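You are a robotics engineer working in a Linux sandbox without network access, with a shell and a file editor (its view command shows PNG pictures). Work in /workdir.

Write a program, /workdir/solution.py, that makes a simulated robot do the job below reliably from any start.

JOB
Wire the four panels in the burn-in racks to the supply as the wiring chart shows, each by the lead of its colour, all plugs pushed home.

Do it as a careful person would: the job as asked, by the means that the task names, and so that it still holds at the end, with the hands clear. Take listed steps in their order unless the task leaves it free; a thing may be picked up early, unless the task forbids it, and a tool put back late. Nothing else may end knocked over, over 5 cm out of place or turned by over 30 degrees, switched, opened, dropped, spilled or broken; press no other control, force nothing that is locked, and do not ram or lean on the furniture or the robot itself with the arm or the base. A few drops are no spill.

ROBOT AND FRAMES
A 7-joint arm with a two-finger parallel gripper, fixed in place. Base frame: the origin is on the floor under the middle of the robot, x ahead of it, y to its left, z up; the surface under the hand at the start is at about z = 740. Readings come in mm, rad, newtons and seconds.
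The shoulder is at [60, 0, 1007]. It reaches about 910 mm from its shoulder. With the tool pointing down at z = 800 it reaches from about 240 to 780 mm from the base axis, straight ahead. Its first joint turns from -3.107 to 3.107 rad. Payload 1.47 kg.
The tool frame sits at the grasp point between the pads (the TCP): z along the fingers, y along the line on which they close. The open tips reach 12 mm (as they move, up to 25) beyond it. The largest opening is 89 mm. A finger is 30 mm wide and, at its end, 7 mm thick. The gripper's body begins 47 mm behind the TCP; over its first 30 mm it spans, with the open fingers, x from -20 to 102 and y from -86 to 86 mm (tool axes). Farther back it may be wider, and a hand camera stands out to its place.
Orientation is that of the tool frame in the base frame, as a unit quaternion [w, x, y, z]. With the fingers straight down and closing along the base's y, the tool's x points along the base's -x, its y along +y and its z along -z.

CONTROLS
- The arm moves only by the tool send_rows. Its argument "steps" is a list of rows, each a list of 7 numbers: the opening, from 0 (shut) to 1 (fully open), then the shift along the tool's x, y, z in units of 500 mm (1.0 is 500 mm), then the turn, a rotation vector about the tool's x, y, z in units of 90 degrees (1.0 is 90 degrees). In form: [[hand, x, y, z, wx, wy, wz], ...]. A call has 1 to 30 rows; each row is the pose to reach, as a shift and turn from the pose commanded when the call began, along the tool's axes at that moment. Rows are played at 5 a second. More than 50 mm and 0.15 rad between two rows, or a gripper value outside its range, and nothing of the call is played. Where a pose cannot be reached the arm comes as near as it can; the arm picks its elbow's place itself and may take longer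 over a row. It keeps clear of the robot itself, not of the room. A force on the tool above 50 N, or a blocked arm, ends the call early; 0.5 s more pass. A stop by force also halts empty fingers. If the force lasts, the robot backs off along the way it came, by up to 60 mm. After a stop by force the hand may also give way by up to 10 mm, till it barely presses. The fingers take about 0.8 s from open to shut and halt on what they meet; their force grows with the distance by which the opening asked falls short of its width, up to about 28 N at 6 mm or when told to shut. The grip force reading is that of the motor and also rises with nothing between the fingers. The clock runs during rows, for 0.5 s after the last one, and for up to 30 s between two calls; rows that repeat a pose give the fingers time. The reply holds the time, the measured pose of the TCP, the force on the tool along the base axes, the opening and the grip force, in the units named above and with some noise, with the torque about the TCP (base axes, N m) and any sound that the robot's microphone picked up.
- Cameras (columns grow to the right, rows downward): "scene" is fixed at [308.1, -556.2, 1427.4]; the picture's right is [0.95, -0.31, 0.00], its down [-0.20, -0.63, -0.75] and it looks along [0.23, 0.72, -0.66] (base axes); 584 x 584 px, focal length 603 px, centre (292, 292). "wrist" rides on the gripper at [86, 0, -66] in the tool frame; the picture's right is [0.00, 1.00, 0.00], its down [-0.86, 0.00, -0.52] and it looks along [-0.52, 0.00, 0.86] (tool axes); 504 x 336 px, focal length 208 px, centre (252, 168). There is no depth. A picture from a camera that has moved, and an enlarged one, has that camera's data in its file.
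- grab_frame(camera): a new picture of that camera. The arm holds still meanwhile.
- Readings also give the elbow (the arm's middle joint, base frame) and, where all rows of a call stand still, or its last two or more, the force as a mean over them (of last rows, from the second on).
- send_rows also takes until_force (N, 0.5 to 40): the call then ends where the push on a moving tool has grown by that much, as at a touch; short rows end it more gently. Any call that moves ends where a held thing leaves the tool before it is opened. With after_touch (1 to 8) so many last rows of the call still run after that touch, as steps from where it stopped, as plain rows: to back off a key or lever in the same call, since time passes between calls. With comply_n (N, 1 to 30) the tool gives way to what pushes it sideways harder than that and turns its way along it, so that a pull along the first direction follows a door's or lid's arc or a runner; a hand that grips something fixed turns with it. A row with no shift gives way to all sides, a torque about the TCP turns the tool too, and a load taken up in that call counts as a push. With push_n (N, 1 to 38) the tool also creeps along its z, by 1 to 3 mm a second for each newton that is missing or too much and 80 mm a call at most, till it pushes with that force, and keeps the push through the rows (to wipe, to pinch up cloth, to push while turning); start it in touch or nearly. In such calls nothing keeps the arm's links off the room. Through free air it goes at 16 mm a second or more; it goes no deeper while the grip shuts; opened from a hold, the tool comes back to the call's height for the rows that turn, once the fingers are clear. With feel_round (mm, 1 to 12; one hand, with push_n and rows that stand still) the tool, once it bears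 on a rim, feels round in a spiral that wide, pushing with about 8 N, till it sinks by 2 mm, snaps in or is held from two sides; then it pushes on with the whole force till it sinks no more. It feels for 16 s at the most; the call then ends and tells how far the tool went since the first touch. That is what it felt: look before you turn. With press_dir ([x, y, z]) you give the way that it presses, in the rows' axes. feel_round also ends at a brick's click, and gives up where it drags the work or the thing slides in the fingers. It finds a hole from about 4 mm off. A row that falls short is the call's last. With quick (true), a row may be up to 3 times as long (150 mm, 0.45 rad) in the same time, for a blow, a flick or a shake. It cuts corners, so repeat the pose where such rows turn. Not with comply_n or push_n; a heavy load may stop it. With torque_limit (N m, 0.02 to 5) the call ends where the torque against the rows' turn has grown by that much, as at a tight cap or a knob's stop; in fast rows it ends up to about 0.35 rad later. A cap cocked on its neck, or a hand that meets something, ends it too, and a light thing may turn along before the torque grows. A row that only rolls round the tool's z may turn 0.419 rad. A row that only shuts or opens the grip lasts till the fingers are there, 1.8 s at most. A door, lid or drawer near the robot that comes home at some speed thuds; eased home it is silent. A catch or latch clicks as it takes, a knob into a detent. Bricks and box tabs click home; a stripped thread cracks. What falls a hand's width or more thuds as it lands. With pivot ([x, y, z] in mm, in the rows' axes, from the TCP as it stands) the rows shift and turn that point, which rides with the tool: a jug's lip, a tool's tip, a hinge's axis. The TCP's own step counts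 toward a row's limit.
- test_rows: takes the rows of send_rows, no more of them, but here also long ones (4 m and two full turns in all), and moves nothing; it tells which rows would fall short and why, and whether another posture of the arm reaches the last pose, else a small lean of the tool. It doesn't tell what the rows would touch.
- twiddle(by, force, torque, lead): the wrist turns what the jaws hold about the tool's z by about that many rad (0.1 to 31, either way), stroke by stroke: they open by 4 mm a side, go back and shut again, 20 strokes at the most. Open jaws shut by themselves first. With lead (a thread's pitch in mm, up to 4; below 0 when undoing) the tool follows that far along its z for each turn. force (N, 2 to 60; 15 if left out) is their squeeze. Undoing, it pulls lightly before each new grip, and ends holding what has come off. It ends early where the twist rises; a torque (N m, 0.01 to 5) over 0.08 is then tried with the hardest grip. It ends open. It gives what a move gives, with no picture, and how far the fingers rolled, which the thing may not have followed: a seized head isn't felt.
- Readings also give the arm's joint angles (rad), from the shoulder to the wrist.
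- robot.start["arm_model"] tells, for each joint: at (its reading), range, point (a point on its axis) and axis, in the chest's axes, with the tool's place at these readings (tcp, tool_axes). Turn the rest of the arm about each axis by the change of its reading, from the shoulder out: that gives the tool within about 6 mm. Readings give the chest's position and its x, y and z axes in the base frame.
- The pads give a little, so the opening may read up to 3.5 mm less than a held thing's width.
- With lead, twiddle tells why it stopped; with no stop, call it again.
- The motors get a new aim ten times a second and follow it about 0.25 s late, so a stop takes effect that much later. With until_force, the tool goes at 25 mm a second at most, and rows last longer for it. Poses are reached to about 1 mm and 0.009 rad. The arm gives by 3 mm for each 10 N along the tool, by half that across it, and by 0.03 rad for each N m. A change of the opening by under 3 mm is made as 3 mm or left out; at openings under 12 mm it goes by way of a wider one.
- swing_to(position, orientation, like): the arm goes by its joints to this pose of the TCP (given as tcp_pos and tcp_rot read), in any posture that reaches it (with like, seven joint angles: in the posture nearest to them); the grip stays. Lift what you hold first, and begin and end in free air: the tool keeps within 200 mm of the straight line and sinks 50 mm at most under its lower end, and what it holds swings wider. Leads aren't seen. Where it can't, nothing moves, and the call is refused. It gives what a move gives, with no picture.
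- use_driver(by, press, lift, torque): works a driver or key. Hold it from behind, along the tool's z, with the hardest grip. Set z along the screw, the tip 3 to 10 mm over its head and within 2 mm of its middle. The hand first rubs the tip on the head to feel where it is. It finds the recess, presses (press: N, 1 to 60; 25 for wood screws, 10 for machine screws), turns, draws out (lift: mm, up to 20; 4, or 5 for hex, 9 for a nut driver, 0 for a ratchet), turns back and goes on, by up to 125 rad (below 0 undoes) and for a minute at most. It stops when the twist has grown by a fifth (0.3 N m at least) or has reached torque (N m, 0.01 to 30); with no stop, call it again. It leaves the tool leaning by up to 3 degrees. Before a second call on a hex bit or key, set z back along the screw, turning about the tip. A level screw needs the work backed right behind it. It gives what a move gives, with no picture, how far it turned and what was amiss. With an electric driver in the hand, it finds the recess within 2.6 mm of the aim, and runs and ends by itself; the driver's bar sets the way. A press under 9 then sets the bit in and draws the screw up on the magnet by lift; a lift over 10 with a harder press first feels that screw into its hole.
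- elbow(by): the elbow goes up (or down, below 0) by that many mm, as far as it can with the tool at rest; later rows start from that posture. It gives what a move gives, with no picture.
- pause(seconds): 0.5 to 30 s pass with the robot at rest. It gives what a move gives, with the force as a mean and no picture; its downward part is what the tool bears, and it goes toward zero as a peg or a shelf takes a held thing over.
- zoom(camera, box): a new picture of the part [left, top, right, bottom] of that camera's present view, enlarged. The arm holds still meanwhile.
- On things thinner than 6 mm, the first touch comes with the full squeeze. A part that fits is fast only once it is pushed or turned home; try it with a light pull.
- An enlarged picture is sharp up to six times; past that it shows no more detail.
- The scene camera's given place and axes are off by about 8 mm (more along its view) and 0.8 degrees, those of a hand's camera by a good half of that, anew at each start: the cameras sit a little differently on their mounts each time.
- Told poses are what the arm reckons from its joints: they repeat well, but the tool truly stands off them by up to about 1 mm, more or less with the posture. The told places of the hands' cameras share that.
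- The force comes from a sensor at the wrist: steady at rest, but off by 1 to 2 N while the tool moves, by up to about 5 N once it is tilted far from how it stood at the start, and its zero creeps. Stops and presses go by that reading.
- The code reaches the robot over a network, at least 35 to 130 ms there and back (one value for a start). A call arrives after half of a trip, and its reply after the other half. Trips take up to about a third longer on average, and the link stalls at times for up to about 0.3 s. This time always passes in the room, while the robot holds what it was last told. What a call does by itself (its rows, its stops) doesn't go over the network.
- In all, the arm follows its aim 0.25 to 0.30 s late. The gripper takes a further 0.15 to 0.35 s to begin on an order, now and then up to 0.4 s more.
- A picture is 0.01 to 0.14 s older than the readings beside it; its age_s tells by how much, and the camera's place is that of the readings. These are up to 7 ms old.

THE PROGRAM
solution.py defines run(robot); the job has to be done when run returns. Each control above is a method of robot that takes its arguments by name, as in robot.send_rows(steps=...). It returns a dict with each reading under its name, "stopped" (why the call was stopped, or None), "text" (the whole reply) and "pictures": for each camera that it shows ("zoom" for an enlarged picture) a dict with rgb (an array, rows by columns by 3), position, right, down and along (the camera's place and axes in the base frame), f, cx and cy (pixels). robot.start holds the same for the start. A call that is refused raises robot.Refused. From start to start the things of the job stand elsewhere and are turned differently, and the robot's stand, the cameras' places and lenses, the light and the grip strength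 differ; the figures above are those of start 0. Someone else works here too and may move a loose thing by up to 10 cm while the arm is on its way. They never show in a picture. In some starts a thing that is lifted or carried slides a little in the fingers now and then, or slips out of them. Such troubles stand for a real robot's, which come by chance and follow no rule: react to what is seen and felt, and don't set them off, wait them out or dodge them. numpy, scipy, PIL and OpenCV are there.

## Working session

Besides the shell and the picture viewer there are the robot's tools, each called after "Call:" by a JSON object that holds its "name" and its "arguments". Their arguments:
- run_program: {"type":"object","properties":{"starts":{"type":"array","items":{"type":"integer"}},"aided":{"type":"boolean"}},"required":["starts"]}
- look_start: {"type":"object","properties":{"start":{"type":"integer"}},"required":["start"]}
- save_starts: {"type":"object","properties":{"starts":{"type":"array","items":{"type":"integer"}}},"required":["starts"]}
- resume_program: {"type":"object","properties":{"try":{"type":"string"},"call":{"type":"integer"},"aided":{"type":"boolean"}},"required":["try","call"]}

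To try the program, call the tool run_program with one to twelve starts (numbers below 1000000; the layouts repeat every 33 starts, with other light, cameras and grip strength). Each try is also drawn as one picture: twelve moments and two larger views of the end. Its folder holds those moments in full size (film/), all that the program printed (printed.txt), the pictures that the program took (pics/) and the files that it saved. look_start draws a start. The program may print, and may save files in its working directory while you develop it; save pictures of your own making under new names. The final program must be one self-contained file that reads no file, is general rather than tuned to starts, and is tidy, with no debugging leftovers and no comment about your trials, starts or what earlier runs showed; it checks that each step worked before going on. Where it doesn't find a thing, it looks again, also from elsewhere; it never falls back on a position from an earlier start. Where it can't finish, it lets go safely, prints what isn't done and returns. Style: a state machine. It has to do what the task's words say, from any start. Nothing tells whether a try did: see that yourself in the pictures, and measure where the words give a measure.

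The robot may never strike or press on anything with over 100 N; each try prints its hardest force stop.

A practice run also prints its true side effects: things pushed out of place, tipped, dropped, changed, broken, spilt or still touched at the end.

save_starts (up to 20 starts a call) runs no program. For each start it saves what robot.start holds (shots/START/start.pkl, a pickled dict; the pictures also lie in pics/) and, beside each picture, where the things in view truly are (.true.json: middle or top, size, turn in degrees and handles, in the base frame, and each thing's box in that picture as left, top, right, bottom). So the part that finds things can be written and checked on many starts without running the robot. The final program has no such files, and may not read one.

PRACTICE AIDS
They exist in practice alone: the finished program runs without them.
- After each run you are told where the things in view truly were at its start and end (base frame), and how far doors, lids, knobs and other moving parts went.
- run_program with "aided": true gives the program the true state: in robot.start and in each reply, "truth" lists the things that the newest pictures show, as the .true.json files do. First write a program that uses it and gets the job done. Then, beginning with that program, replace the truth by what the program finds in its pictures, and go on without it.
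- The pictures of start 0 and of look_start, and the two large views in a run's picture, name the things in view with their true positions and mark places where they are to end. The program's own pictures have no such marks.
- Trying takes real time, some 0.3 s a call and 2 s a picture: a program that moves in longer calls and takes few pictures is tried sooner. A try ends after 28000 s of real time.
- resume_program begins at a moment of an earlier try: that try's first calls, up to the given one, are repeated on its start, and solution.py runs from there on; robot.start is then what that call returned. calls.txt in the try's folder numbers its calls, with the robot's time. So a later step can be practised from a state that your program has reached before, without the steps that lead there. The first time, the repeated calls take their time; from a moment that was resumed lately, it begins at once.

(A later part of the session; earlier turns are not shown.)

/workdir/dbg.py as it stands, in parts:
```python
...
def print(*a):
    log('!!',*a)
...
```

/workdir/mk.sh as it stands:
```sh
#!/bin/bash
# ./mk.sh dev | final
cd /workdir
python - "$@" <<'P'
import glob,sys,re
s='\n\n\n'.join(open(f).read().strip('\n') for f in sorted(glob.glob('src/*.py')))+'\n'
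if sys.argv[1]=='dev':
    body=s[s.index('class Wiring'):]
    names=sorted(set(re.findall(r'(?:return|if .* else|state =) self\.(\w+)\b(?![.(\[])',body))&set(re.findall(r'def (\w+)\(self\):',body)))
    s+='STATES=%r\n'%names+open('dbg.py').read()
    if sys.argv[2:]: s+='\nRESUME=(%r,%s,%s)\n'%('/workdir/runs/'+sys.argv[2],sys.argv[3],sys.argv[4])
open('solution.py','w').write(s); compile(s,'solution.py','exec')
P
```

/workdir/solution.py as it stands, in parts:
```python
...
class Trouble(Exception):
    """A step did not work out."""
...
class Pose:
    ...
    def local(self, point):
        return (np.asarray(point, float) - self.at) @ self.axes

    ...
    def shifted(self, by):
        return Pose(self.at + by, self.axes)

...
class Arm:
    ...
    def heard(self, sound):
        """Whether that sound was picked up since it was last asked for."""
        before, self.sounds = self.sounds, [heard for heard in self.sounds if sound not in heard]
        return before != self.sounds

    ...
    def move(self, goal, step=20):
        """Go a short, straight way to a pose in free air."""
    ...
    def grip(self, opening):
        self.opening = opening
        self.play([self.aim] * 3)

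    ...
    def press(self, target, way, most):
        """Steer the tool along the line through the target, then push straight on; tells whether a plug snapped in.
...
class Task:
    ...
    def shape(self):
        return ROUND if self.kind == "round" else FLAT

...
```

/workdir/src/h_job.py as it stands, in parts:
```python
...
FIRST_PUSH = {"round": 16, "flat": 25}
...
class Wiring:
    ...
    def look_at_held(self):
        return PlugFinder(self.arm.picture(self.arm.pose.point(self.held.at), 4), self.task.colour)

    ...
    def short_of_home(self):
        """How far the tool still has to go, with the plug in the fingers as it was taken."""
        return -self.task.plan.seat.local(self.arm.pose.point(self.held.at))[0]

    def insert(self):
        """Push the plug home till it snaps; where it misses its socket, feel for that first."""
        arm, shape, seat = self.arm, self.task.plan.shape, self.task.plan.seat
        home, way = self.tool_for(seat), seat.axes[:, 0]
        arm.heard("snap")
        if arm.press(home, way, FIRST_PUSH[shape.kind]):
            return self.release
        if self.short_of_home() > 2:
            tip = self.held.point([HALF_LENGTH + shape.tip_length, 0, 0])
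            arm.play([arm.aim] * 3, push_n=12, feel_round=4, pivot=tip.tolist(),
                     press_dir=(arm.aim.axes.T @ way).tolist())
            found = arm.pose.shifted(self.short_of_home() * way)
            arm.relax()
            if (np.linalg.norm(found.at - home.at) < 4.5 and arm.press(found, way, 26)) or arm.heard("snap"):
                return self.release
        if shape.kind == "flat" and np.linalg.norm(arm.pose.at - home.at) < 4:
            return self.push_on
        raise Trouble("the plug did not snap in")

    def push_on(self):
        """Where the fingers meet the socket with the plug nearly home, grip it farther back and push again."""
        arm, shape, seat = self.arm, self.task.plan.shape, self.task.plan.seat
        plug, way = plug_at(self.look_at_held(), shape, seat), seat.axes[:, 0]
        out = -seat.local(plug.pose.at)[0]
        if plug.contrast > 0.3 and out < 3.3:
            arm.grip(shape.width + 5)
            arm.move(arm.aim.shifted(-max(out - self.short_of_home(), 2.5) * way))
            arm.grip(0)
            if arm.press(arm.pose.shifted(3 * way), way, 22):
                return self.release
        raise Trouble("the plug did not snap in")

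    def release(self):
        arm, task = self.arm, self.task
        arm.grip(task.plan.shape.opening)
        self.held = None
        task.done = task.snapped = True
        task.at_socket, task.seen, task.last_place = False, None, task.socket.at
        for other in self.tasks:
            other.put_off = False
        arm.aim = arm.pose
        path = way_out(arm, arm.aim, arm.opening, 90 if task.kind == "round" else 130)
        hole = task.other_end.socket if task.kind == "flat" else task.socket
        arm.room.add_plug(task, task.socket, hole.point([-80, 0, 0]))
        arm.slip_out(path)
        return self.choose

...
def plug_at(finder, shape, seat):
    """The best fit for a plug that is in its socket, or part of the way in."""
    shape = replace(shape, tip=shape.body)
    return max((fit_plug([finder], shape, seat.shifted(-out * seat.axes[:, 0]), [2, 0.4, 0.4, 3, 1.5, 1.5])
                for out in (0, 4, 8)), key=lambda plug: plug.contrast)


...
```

```bash
cd /workdir && python3 - <<'E'
p='src/h_job.py'; s=open(p).read()
s=s.replace('''        if arm.press(home, way, FIRST_PUSH[shape.kind]):
            return self.release
''','''        if arm.press(home, way, FIRST_PUSH[shape.kind]):
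            return self.bottom_out
''')
s=s.replace('''or arm.heard("snap"):
                return self.release
''','''or arm.heard("snap"):
                return self.bottom_out
''')
old=s[s.index('    def push_on(self):'):s.index('    def release(self):')]
new='''    def push_again(self, back):
        """Grip the plug that much farther back, and push; tells whether it snapped in."""
        arm, way = self.arm, self.task.plan.seat.axes[:, 0]
        arm.grip(self.task.plan.shape.width + 5)
        arm.move(arm.aim.shifted(-back * way))
        arm.grip(0)
        return arm.press(arm.pose.shifted(3 * way), way, 22)

    def push_on(self):
        """Where the fingers meet the socket with the plug nearly home, give it the rest of the way."""
        seat = self.task.plan.seat
        plug = plug_at(self.look_at_held(), self.task.plan.shape, seat)
        out = -seat.local(plug.pose.at)[0]
        if plug.contrast > 0.3 and out < 3.3 and self.push_again(max(out - self.short_of_home(), 2.5)):
            return self.release
        raise Trouble("the plug did not snap in")

    def bottom_out(self):
        """A flat plug that has slid in the fingers can snap in and still stand proud: push that one once more."""
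        if self.task.kind == "flat" and self.short_of_home() < -1.5:
            self.push_again(1 - self.short_of_home())
        return self.release

'''
s=s.replace(old,new); open(p,'w').write(s)
E
./mk.sh final && diff solution.py old/solution_final_056.py; awk 'length>120' solution.py | wc -l; python3 -m pyflakes solution.py 2>&1 | head
```

```text
1592c1592
<             return self.bottom_out
---
>             return self.release
1600c1600
<                 return self.bottom_out
---
>                 return self.release
1605,1612d1604
<     def push_again(self, back):
<         """Grip the plug that much farther back, and push; tells whether it snapped in."""
<         arm, way = self.arm, self.task.plan.seat.axes[:, 0]
<         arm.grip(self.task.plan.shape.width + 5)
<         arm.move(arm.aim.shifted(-back * way))
<         arm.grip(0)
<         return arm.press(arm.pose.shifted(3 * way), way, 22)
< 
1614,1616c1606,1608
<         """Where the fingers meet the socket with the plug nearly home, give it the rest of the way."""
<         seat = self.task.plan.seat
<         plug = plug_at(self.look_at_held(), self.task.plan.shape, seat)
---
>         """Where the fingers meet the socket with the plug nearly home, grip it farther back and push again."""
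>         arm, shape, seat = self.arm, self.task.plan.shape, self.task.plan.seat
>         plug, way = plug_at(self.look_at_held(), shape, seat), seat.axes[:, 0]
1618,1619c1610,1615
<         if plug.contrast > 0.3 and out < 3.3 and self.push_again(max(out - self.short_of_home(), 2.5)):
<             return self.release
---
>         if plug.contrast > 0.3 and out < 3.3:
>             arm.grip(shape.width + 5)
>             arm.move(arm.aim.shifted(-max(out - self.short_of_home(), 2.5) * way))
>             arm.grip(0)
>             if arm.press(arm.pose.shifted(3 * way), way, 22):
>                 return self.release
1621,1626d1616
< 
<     def bottom_out(self):
<         """A flat plug that has slid in the fingers can snap in and still stand proud: push that one once more."""
<         if self.task.kind == "flat" and self.short_of_home() < -1.5:
<             self.push_again(1 - self.short_of_home())
<         return self.release
0
python3.13: No module named pyflakes
```

Call:
{"name": "run_program", "arguments": {"starts": [9014,9017,9020,9023,9026,9029,9030,9032,9036,9041]}}

```text
start 9014: the program ran to its end; ended at 596 s after 434 calls; force stops 0; side effects: none; picture: runs/059_start9014/film.png
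truly, at the start (base frame, mm): red test lead middle [560.0, 0.0, 742.0]; flat red plug middle [601.0, -254.0, 746.0], turned -89.0 degrees; round red plug middle [496.0, 252.0, 746.0], turned 11.0 degrees; yellow test lead middle [506.0, 132.0, 742.0]; flat yellow plug middle [467.0, 389.0, 746.0], turned -116.0 degrees; round yellow plug middle [551.0, -125.0, 746.0], turned 6.0 degrees; blue test lead middle [583.0, 19.0, 744.0]; flat blue plug middle [485.0, -215.0, 746.0], turned 151.0 degrees; round blue plug middle [625.0, 266.0, 746.0], turned 6.0 degrees; white test lead middle [584.0, 189.0, 742.0]; flat white plug middle [558.0, 448.0, 746.0], turned -96.0 degrees; round white plug middle [611.0, -71.0, 746.0], turned 8.0 degrees
truly, at the end (base frame, mm): red test lead middle [650.0, 33.0, 805.0]; flat red plug middle [735.0, -124.0, 789.0], turned 89.0 degrees; round red plug middle [692.0, 58.0, 780.0], turned -79.0 degrees; yellow test lead middle [655.0, 287.0, 807.0]; flat yellow plug middle [735.0, 485.0, 789.0], turned 88.0 degrees; round yellow plug middle [692.0, 106.0, 780.0], turned 95.0 degrees; blue test lead middle [656.0, -13.0, 803.0]; flat blue plug middle [735.0, -207.0, 789.0], turned 89.0 degrees; round blue plug middle [692.0, 154.0, 780.0], turned 86.0 degrees; white test lead middle [634.0, 257.0, 798.0]; flat white plug middle [735.0, 403.0, 789.0], turned 91.0 degrees; round white plug middle [692.0, 202.0, 780.0], turned 89.0 degrees
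chart: A yellow 3, B white 1, C red 4, D blue 2

start 9017: the program ran to its end; ended at 787 s after 588 calls; force stops 0; side effects: none; picture: runs/059_start9017/film.png
truly, at the start (base frame, mm): red test lead middle [461.0, 91.0, 742.0]; flat red plug middle [478.0, -169.0, 746.0], turned -102.0 degrees; round red plug middle [443.0, 353.0, 746.0], turned 6.0 degrees; yellow test lead middle [555.0, 288.0, 743.0]; flat yellow plug middle [497.0, 541.0, 746.0], turned -76.0 degrees; round yellow plug middle [614.0, 33.0, 746.0], turned 13.0 degrees; blue test lead middle [563.0, 44.0, 743.0]; flat blue plug middle [542.0, -216.0, 746.0], turned -116.0 degrees; round blue plug middle [585.0, 305.0, 746.0], turned -1.0 degrees; white test lead middle [559.0, 172.0, 743.0]; flat white plug middle [565.0, 431.0, 746.0], turned -122.0 degrees; round white plug middle [563.0, -89.0, 746.0], turned -14.0 degrees
truly, at the end (base frame, mm): red test lead middle [638.0, -52.0, 778.0]; flat red plug middle [685.0, -125.0, 789.0], turned 90.0 degrees; round red plug middle [642.0, 58.0, 780.0], turned -84.0 degrees; yellow test lead middle [641.0, 295.0, 786.0]; flat yellow plug middle [686.0, 485.0, 790.0], turned 90.0 degrees; round yellow plug middle [642.0, 106.0, 780.0], turned 90.0 degrees; blue test lead middle [602.0, -37.0, 779.0]; flat blue plug middle [685.0, -207.0, 789.0], turned 90.0 degrees; round blue plug middle [642.0, 154.0, 780.0], turned -80.0 degrees; white test lead middle [618.0, 308.0, 779.0]; flat white plug middle [686.0, 403.0, 789.0], turned 90.0 degrees; round white plug middle [642.0, 202.0, 780.0], turned 108.0 degrees
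chart: A yellow 3, B white 1, C red 4, D blue 2
tow: there is no good place to draw the plug to
tow: the fingers missed the lead

start 9020: the program ran to its end; ended at 1574 s after 1149 calls; force stops 0; side effects: none; picture: runs/059_start9020/film.png
truly, at the start (base frame, mm): red test lead middle [418.0, 145.0, 742.0]; flat red plug middle [376.0, -113.0, 746.0], turned -116.0 degrees; round red plug middle [460.0, 403.0, 746.0], turned -7.0 degrees; yellow test lead middle [461.0, 219.0, 742.0]; flat yellow plug middle [487.0, 479.0, 746.0], turned -148.0 degrees; round yellow plug middle [435.0, -42.0, 746.0], turned -4.0 degrees; blue test lead middle [504.0, 91.0, 742.0]; flat blue plug middle [490.0, -169.0, 746.0], turned -129.0 degrees; round blue plug middle [519.0, 353.0, 746.0], turned -2.0 degrees; white test lead middle [587.0, 225.0, 742.0]; flat white plug middle [531.0, 479.0, 746.0], turned -106.0 degrees; round white plug middle [644.0, -32.0, 746.0], turned 14.0 degrees
truly, at the end (base frame, mm): red test lead middle [619.0, -58.0, 781.0]; flat red plug middle [684.0, -125.0, 791.0], turned -89.0 degrees; round red plug middle [642.0, 58.0, 780.0], turned -78.0 degrees; yellow test lead middle [604.0, 305.0, 791.0]; flat yellow plug middle [685.0, 486.0, 790.0], turned 90.0 degrees; round yellow plug middle [642.0, 106.0, 780.0], turned 98.0 degrees; blue test lead middle [616.0, -17.0, 774.0]; flat blue plug middle [685.0, -206.0, 789.0], turned 91.0 degrees; round blue plug middle [642.0, 154.0, 780.0], turned -84.0 degrees; white test lead middle [595.0, 247.0, 786.0]; flat white plug middle [685.0, 403.0, 789.0], turned -89.0 degrees; round white plug middle [642.0, 202.0, 780.0], turned 96.0 degrees
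chart: A yellow 3, B white 1, C red 4, D blue 2
push_on: the plug did not snap in
insert: the plug did not snap in
grasp: the plug has moved
grasp: the plug has moved
grasp: the plug has moved
grasp: the plug has moved
grasp: the plug has moved
grasp: the plug has moved
grasp: the plug has moved

start 9023: the program ran to its end; ended at 926 s after 675 calls; force stops 0; side effects: none; picture: runs/059_start9023/film.png
truly, at the start (base frame, mm): red test lead middle [549.0, 11.0, 744.0]; flat red plug middle [537.0, -247.0, 746.0], turned -90.0 degrees; round red plug middle [587.0, 265.0, 746.0], turned 168.0 degrees; yellow test lead middle [573.0, 269.0, 743.0]; flat yellow plug middle [533.0, 526.0, 746.0], turned -149.0 degrees; round yellow plug middle [594.0, 13.0, 746.0], turned -14.0 degrees; blue test lead middle [511.0, 56.0, 742.0]; flat blue plug middle [495.0, -204.0, 746.0], turned -128.0 degrees; round blue plug middle [526.0, 318.0, 746.0], turned -2.0 degrees; white test lead middle [537.0, 159.0, 742.0]; flat white plug middle [533.0, 420.0, 746.0], turned -96.0 degrees; round white plug middle [542.0, -103.0, 746.0], turned 4.0 degrees
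truly, at the end (base frame, mm): red test lead middle [593.0, 8.0, 784.0]; flat red plug middle [685.0, -125.0, 789.0], turned 90.0 degrees; round red plug middle [642.0, 58.0, 780.0], turned -110.0 degrees; yellow test lead middle [615.0, 285.0, 792.0]; flat yellow plug middle [685.0, 485.0, 789.0], turned 89.0 degrees; round yellow plug middle [642.0, 106.0, 780.0], turned 107.0 degrees; blue test lead middle [604.0, -33.0, 786.0]; flat blue plug middle [685.0, -207.0, 789.0], turned 89.0 degrees; round blue plug middle [642.0, 154.0, 780.0], turned 87.0 degrees; white test lead middle [588.0, 255.0, 804.0]; flat white plug middle [685.0, 403.0, 789.0], turned 90.0 degrees; round white plug middle [642.0, 201.0, 780.0], turned -95.0 degrees
chart: A yellow 3, B white 1, C red 4, D blue 2
grasp: the plug has moved

start 9026: the program ran to its end; ended at 861 s after 653 calls; force stops 0; side effects: none; picture: runs/059_start9026/film.png
truly, at the start (base frame, mm): red test lead middle [418.0, 75.0, 742.0]; flat red plug middle [423.0, -186.0, 746.0], turned -105.0 degrees; round red plug middle [413.0, 337.0, 746.0], turned 3.0 degrees; yellow test lead middle [546.0, 254.0, 743.0]; flat yellow plug middle [507.0, 512.0, 746.0], turned -160.0 degrees; round yellow plug middle [583.0, -5.0, 746.0], turned 7.0 degrees; blue test lead middle [578.0, 34.0, 742.0]; flat blue plug middle [522.0, -220.0, 746.0], turned -114.0 degrees; round blue plug middle [635.0, 290.0, 746.0], turned -11.0 degrees; white test lead middle [554.0, 140.0, 743.0]; flat white plug middle [561.0, 398.0, 746.0], turned -178.0 degrees; round white plug middle [550.0, -122.0, 746.0], turned -18.0 degrees; terminal block middle [513.0, -518.0, 764.0], turned -90.0 degrees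; striped relay middle [565.0, -516.0, 764.0], turned -90.0 degrees; heat sink middle [617.0, -520.0, 775.0], turned -90.0 degrees
truly, at the end (base frame, mm): red test lead middle [569.0, -71.0, 785.0]; flat red plug middle [685.0, -125.0, 789.0], turned 90.0 degrees; round red plug middle [642.0, 58.0, 780.0], turned -87.0 degrees; yellow test lead middle [602.0, 304.0, 782.0]; flat yellow plug middle [686.0, 485.0, 789.0], turned 90.0 degrees; round yellow plug middle [642.0, 106.0, 779.0], turned 96.0 degrees; blue test lead middle [598.0, -36.0, 782.0]; flat blue plug middle [685.0, -207.0, 789.0], turned 90.0 degrees; round blue plug middle [642.0, 154.0, 780.0], turned -84.0 degrees; white test lead middle [567.0, 327.0, 791.0]; flat white plug middle [685.0, 403.0, 789.0], turned 90.0 degrees; round white plug middle [642.0, 202.0, 780.0], turned -62.0 degrees
chart: A yellow 3, B white 1, C red 4, D blue 2
tow: something is under the fingers

start 9029: the program ran to its end; ended at 707 s after 524 calls; force stops 0; side effects: none; picture: runs/059_start9029/film.png
truly, at the start (base frame, mm): red test lead middle [435.0, 20.0, 742.0]; flat red plug middle [413.0, -240.0, 746.0], turned -108.0 degrees; round red plug middle [456.0, 281.0, 746.0], turned -2.0 degrees; yellow test lead middle [477.0, 219.0, 743.0]; flat yellow plug middle [477.0, 478.0, 746.0], turned -104.0 degrees; round yellow plug middle [489.0, -40.0, 746.0], turned 14.0 degrees; blue test lead middle [553.0, -56.0, 742.0]; flat blue plug middle [536.0, -316.0, 746.0], turned -109.0 degrees; round blue plug middle [570.0, 206.0, 746.0], turned -2.0 degrees; white test lead middle [510.0, 108.0, 743.0]; flat white plug middle [457.0, 362.0, 746.0], turned -70.0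 degrees; round white plug middle [565.0, -148.0, 747.0], turned -20.0 degrees; terminal block middle [513.0, -568.0, 764.0], turned -90.0 degrees; striped relay middle [565.0, -566.0, 764.0], turned -90.0 degrees; heat sink middle [617.0, -570.0, 775.0], turned -90.0 degrees
truly, at the end (base frame, mm): red test lead middle [569.0, -119.0, 785.0]; flat red plug middle [685.0, -175.0, 789.0], turned 89.0 degrees; round red plug middle [642.0, 8.0, 780.0], turned -83.0 degrees; yellow test lead middle [602.0, 254.0, 788.0]; flat yellow plug middle [686.0, 435.0, 789.0], turned 90.0 degrees; round yellow plug middle [642.0, 56.0, 780.0], turned 94.0 degrees; blue test lead middle [596.0, -86.0, 786.0]; flat blue plug middle [686.0, -257.0, 789.0], turned 90.0 degrees; round blue plug middle [642.0, 104.0, 780.0], turned -74.0 degrees; white test lead middle [566.0, 280.0, 786.0]; flat white plug middle [686.0, 353.0, 789.0], turned 90.0 degrees; round white plug middle [642.0, 152.0, 780.0], turned -98.0 degrees
chart: A yellow 3, B white 1, C red 4, D blue 2

start 9030: the program ran to its end; ended at 619 s after 489 calls; force stops 0; side effects: none; picture: runs/059_start9030/film.png
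truly, at the start (base frame, mm): red test lead middle [448.0, -24.0, 742.0]; flat red plug middle [506.0, -279.0, 746.0], turned -93.0 degrees; round red plug middle [388.0, 231.0, 746.0], turned 15.0 degrees; yellow test lead middle [478.0, 126.0, 742.0]; flat yellow plug middle [450.0, 385.0, 746.0], turned -136.0 degrees; round yellow plug middle [506.0, -135.0, 746.0], turned 8.0 degrees; blue test lead middle [572.0, -19.0, 742.0]; flat blue plug middle [548.0, -279.0, 746.0], turned -130.0 degrees; round blue plug middle [595.0, 242.0, 746.0], turned -4.0 degrees; white test lead middle [542.0, 163.0, 743.0]; flat white plug middle [504.0, 421.0, 746.0], turned -105.0 degrees; round white plug middle [580.0, -97.0, 747.0], turned -24.0 degrees
truly, at the end (base frame, mm): red test lead middle [569.0, -118.0, 786.0]; flat red plug middle [685.0, -174.0, 789.0], turned 90.0 degrees; round red plug middle [642.0, 8.0, 780.0], turned -84.0 degrees; yellow test lead middle [603.0, 254.0, 786.0]; flat yellow plug middle [685.0, 435.0, 789.0], turned 90.0 degrees; round yellow plug middle [642.0, 56.0, 780.0], turned 95.0 degrees; blue test lead middle [598.0, -84.0, 784.0]; flat blue plug middle [685.0, -256.0, 789.0], turned 89.0 degrees; round blue plug middle [642.0, 104.0, 780.0], turned -84.0 degrees; white test lead middle [563.0, 257.0, 786.0]; flat white plug middle [685.0, 354.0, 789.0], turned 90.0 degrees; round white plug middle [642.0, 152.0, 780.0], turned 117.0 degrees
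chart: A yellow 3, B white 1, C red 4, D blue 2

start 9032: the program ran to its end; ended at 607 s after 461 calls; force stops 0; side effects: none; picture: runs/059_start9032/film.png
truly, at the start (base frame, mm): red test lead middle [484.0, -4.0, 742.0]; flat red plug middle [491.0, -264.0, 746.0], turned -105.0 degrees; round red plug middle [477.0, 258.0, 746.0], turned 3.0 degrees; yellow test lead middle [447.0, 142.0, 742.0]; flat yellow plug middle [463.0, 402.0, 746.0], turned -146.0 degrees; round yellow plug middle [431.0, -120.0, 746.0], turned -2.0 degrees; blue test lead middle [529.0, 56.0, 742.0]; flat blue plug middle [542.0, -205.0, 746.0], turned -123.0 degrees; round blue plug middle [516.0, 318.0, 746.0], turned 4.0 degrees; white test lead middle [553.0, 236.0, 742.0]; flat white plug middle [526.0, 495.0, 746.0], turned -112.0 degrees; round white plug middle [581.0, -25.0, 746.0], turned 8.0 degrees
truly, at the end (base frame, mm): red test lead middle [583.0, 7.0, 796.0]; flat red plug middle [685.0, -125.0, 789.0], turned 90.0 degrees; round red plug middle [642.0, 58.0, 780.0], turned -91.0 degrees; yellow test lead middle [608.0, 285.0, 798.0]; flat yellow plug middle [685.0, 485.0, 789.0], turned 91.0 degrees; round yellow plug middle [642.0, 106.0, 780.0], turned 97.0 degrees; blue test lead middle [614.0, -18.0, 791.0]; flat blue plug middle [685.0, -207.0, 789.0], turned 90.0 degrees; round blue plug middle [642.0, 154.0, 780.0], turned -87.0 degrees; white test lead middle [599.0, 244.0, 790.0]; flat white plug middle [685.0, 403.0, 789.0], turned 91.0 degrees; round white plug middle [642.0, 202.0, 780.0], turned 89.0 degrees
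chart: A yellow 3, B white 1, C red 4, D blue 2

start 9036: the program ran to its end; ended at 668 s after 494 calls; force stops 0; side effects: none; picture: runs/059_start9036/film.png
truly, at the start (base frame, mm): red test lead middle [460.0, -76.0, 742.0]; flat red plug middle [528.0, -327.0, 746.0], turned -69.0 degrees; round red plug middle [394.0, 178.0, 746.0], turned 17.0 degrees; yellow test lead middle [546.0, 194.0, 742.0]; flat yellow plug middle [526.0, 453.0, 746.0], turned 144.0 degrees; round yellow plug middle [591.0, -64.0, 746.0], turned 12.0 degrees; blue test lead middle [522.0, -16.0, 744.0]; flat blue plug middle [476.0, -271.0, 746.0], turned -94.0 degrees; round blue plug middle [589.0, 236.0, 746.0], turned -18.0 degrees; white test lead middle [528.0, 65.0, 744.0]; flat white plug middle [551.0, 324.0, 746.0], turned -100.0 degrees; round white plug middle [518.0, -197.0, 746.0], turned -3.0 degrees
truly, at the end (base frame, mm): red test lead middle [568.0, -118.0, 786.0]; flat red plug middle [685.0, -175.0, 789.0], turned 90.0 degrees; round red plug middle [642.0, 8.0, 780.0], turned -32.0 degrees; yellow test lead middle [599.0, 256.0, 781.0]; flat yellow plug middle [685.0, 435.0, 789.0], turned 91.0 degrees; round yellow plug middle [642.0, 56.0, 780.0], turned 93.0 degrees; blue test lead middle [596.0, -86.0, 785.0]; flat blue plug middle [685.0, -256.0, 789.0], turned 89.0 degrees; round blue plug middle [642.0, 104.0, 780.0], turned 92.0 degrees; white test lead middle [574.0, 250.0, 774.0]; flat white plug middle [685.0, 353.0, 789.0], turned 91.0 degrees; round white plug middle [642.0, 152.0, 780.0], turned 95.0 degrees
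chart: A yellow 3, B white 1, C red 4, D blue 2

start 9041: the program ran to its end; ended at 828 s after 634 calls; force stops 0; side effects: none; picture: runs/059_start9041/film.png
truly, at the start (base frame, mm): red test lead middle [429.0, 7.0, 742.0]; flat red plug middle [452.0, -252.0, 746.0], turned -101.0 degrees; round red plug middle [404.0, 269.0, 746.0], turned 7.0 degrees; yellow test lead middle [589.0, 195.0, 742.0]; flat yellow plug middle [545.0, 452.0, 746.0], turned 110.0 degrees; round yellow plug middle [632.0, -64.0, 746.0], turned 11.0 degrees; blue test lead middle [511.0, -43.0, 742.0]; flat blue plug middle [504.0, -304.0, 746.0], turned -133.0 degrees; round blue plug middle [519.0, 219.0, 746.0], turned 0.0 degrees; white test lead middle [541.0, 32.0, 747.0]; flat white plug middle [536.0, 292.0, 747.0], turned 1.0 degrees; round white plug middle [587.0, -223.0, 754.0], turned -157.0 degrees
truly, at the end (base frame, mm): red test lead middle [564.0, -109.0, 801.0]; flat red plug middle [685.0, -175.0, 789.0], turned 89.0 degrees; round red plug middle [642.0, 8.0, 780.0], turned -88.0 degrees; yellow test lead middle [603.0, 248.0, 782.0]; flat yellow plug middle [686.0, 435.0, 789.0], turned 90.0 degrees; round yellow plug middle [642.0, 56.0, 780.0], turned -93.0 degrees; blue test lead middle [606.0, -60.0, 792.0]; flat blue plug middle [685.0, -257.0, 789.0], turned 89.0 degrees; round blue plug middle [642.0, 104.0, 780.0], turned -84.0 degrees; white test lead middle [589.0, 229.0, 785.0]; flat white plug middle [686.0, 353.0, 789.0], turned -90.0 degrees; round white plug middle [642.0, 151.0, 780.0], turned -78.0 degrees
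chart: A yellow 3, B white 1, C red 4, D blue 2
```

```bash
cd /workdir && cp solution.py old/solution_final_059.py && rm -rf old/src_059 && cp -r src old/src_059; tail -95 runs/059_start9020/calls.txt | awk '{printf "%s %s %s; ",$1,$2,substr($4,1,5)}'; python3 - <<'E'
import cv2,glob,numpy as np
fs=sorted(glob.glob('runs/059_start9020/pics/*.png'),key=lambda p:int(p.split('/')[-1].split('_')[0]))
print([f.split('/')[-1].split('_')[0] for f in fs[-70:]])
fs=fs[-15:]
fs=fs[:8]+fs[-4:]
ims=[]
for f in fs:
    im=cv2.resize(cv2.imread(f),(420,280)); cv2.putText(im,f.split('/')[-1][:4],(5,20),0,0.7,(0,255,255),2); ims.append(im)
cv2.imwrite('v/a.png',np.vstack([np.hstack(ims[k:k+3]) for k in (0,3,6,9)]))
E
```

```text
1055 1450.8 send_; 1056 1450.9 zoom; 1057 1452.9 swing; 1058 1455.0 swing; 1059 1456.9 swing; 1060 1458.0 pause; 1061 1459.4 send_; 1062 1461.4 send_; 1063 1463.3 send_; 1064 1464.9 send_; 1065 1466.1 send_; 1066 1467.5 swing; 1067 1469.2 swing; 1068 1470.9 swing; 1069 1472.4 swing; 1070 1473.9 swing; 1071 1475.0 pause; 1072 1477.2 send_; 1073 1477.2 zoom; 1074 1478.6 swing; 1075 1479.6 pause; 1076 1479.8 zoom; 1077 1480.9 grab_; 1078 1483.4 send_; 1079 1485.7 swing; 1080 1487.1 swing; 1081 1488.8 swing; 1082 1490.6 swing; 1083 1492.4 swing; 1084 1493.4 swing; 1085 1494.5 pause; 1086 1496.1 send_; 1087 1496.2 zoom; 1088 1497.5 send_; 1089 1498.5 send_; 1090 1500.3 send_; 1091 1502.5 send_; 1092 1502.6 zoom; 1093 1504.4 swing; 1094 1506.1 swing; 1095 1507.6 swing; 1096 1508.8 swing; 1097 1509.8 pause; 1098 1509.9 zoom; 1099 1514.8 send_; 1100 1514.9 zoom; 1101 1515.7 send_; 1102 1516.5 send_; 1103 1517.4 send_; 1104 1518.2 send_; 1105 1519.0 send_; 1106 1519.8 send_; 1107 1520.6 send_; 1108 1521.4 send_; 1109 1522.2 send_; 1110 1523.0 send_; 1111 1523.9 send_;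 1112 1525.5 send_; 1113 1531.4 send_; 1114 1533.3 swing; 1115 1535.1 swing; 1116 1536.1 pause; 1117 1538.2 send_; 1118 1538.2 zoom; 1119 1539.4 swing; 1120 1540.5 pause; 1121 1540.5 zoom; 1122 1541.7 swing; 1123 1542.8 pause; 1124 1542.8 zoom; 1125 1544.5 swing; 1126 1545.6 pause; 1127 1545.6 zoom; 1128 1547.4 swing; 1129 1548.6 swing; 1130 1549.7 pause; 1131 1549.7 zoom; 1132 1551.1 swing; 1133 1552.2 pause; 1134 1552.2 zoom; 1135 1554.6 swing; 1136 1556.1 swing; 1137 1557.1 pause; 1138 1557.2 zoom; 1139 1559.4 swing; 1140 1561.6 swing; 1141 1563.2 swing; 1142 1564.8 swing; 1143 1566.2 swing; 1144 1567.3 pause; 1145 1567.3 zoom; 1146 1569.4 swing; 1147 1571.1 swing; 1148 1572.8 swing; 1149 1573.9 pause; ['818', '819', '824', '829', '830', '839', '852', '857', '858', '867', '880', '888', '889', '894', '897', '900', '919', '920', '924', '927', '928', '938', '950', '953', '954', '965', '977', '981', '982', '985', '988', '991', '1010', '1011', '1015', '1019', '1020', '1029', '1041', '1045', '1046', '1054', '1067', '1071', '1072', '1075', '1078', '1081', '1098', '1099', '1105', '1108', '1109', '1115', '1121', '1138', '1141', '1142', '1152', '1157', '1163', '1166', '1184', '1187', '1190', '1193', '1197', '1200', '1204', '1211']
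```

View /workdir/v/a.png

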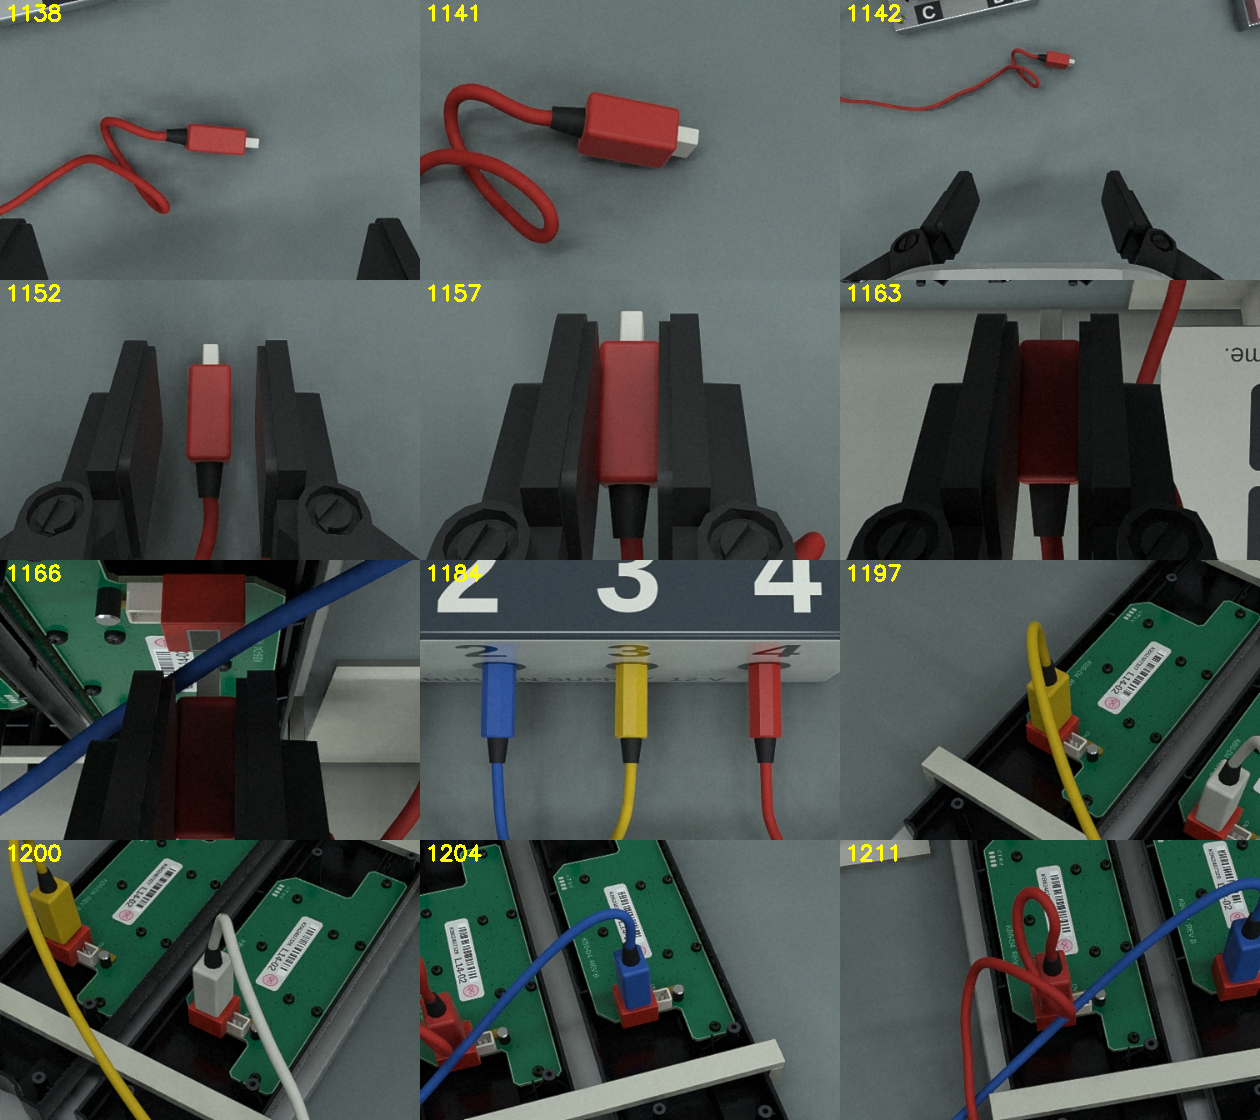

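```bash
cd /workdir && python3 - <<'E'
import cv2,numpy as np
a=cv2.imread('runs/059_start9020/pics/1211_zoom.png');b=cv2.imread('runs/059_start9020/pics/1204_zoom.png')
A=cv2.resize(a[80:250,170:340],None,fx=3.5,fy=3.5,interpolation=cv2.INTER_CUBIC)
B=cv2.resize(b[150:320,0:170],None,fx=3.5,fy=3.5,interpolation=cv2.INTER_CUBIC)
cv2.imwrite('v/a.png',np.clip(np.hstack([A,B]).astype(float)*1.6,0,255).astype(np.uint8))
E
```

```text
(no output)
```

View /workdir/v/a.png

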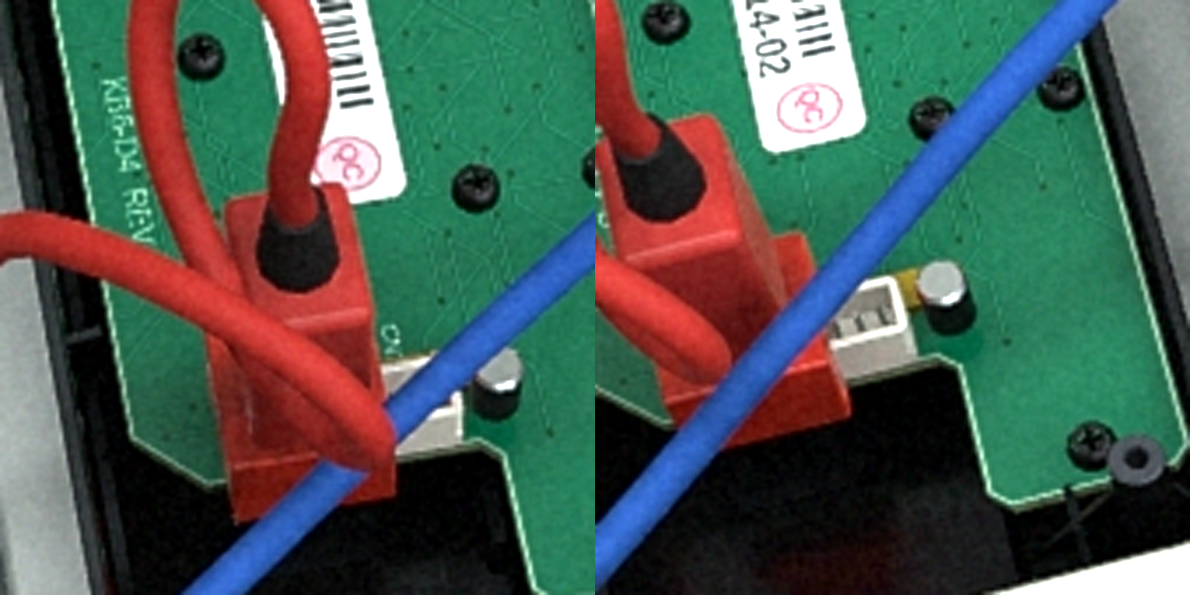

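```bash
cd /workdir && cmp solution.py runs/059_start9041/solution.py && echo "identical to the tested file"; python3 -c "compile(open('solution.py').read(),'s','exec'); print('compiles')"; grep -nE "open\(|truth|pickle|imwrite|np\.load|np\.save|TODO|DEBUG" solution.py; grep -n "^import\|^from" solution.py; grep -n "print(" solution.py; awk 'length>120' solution.py | wc -l
```

```text
identical to the tested file
compiles
8:import contextlib
9:import functools
10:import itertools
11:from dataclasses import dataclass, replace
13:import cv2
14:import numpy as np
15:from scipy import ndimage
16:from scipy.optimize import least_squares, linear_sum_assignment
17:from scipy.sparse.csgraph import connected_components, dijkstra
18:from scipy.spatial.transform import Rotation
1283:                print(f"{state.__name__}: {trouble}")
1344:        print("chart:", ", ".join(" ".join(row) for row in chart))
1651:                print(f"inspect: the {task.name} is not home")
1713:            print("not done:", name)
0
```

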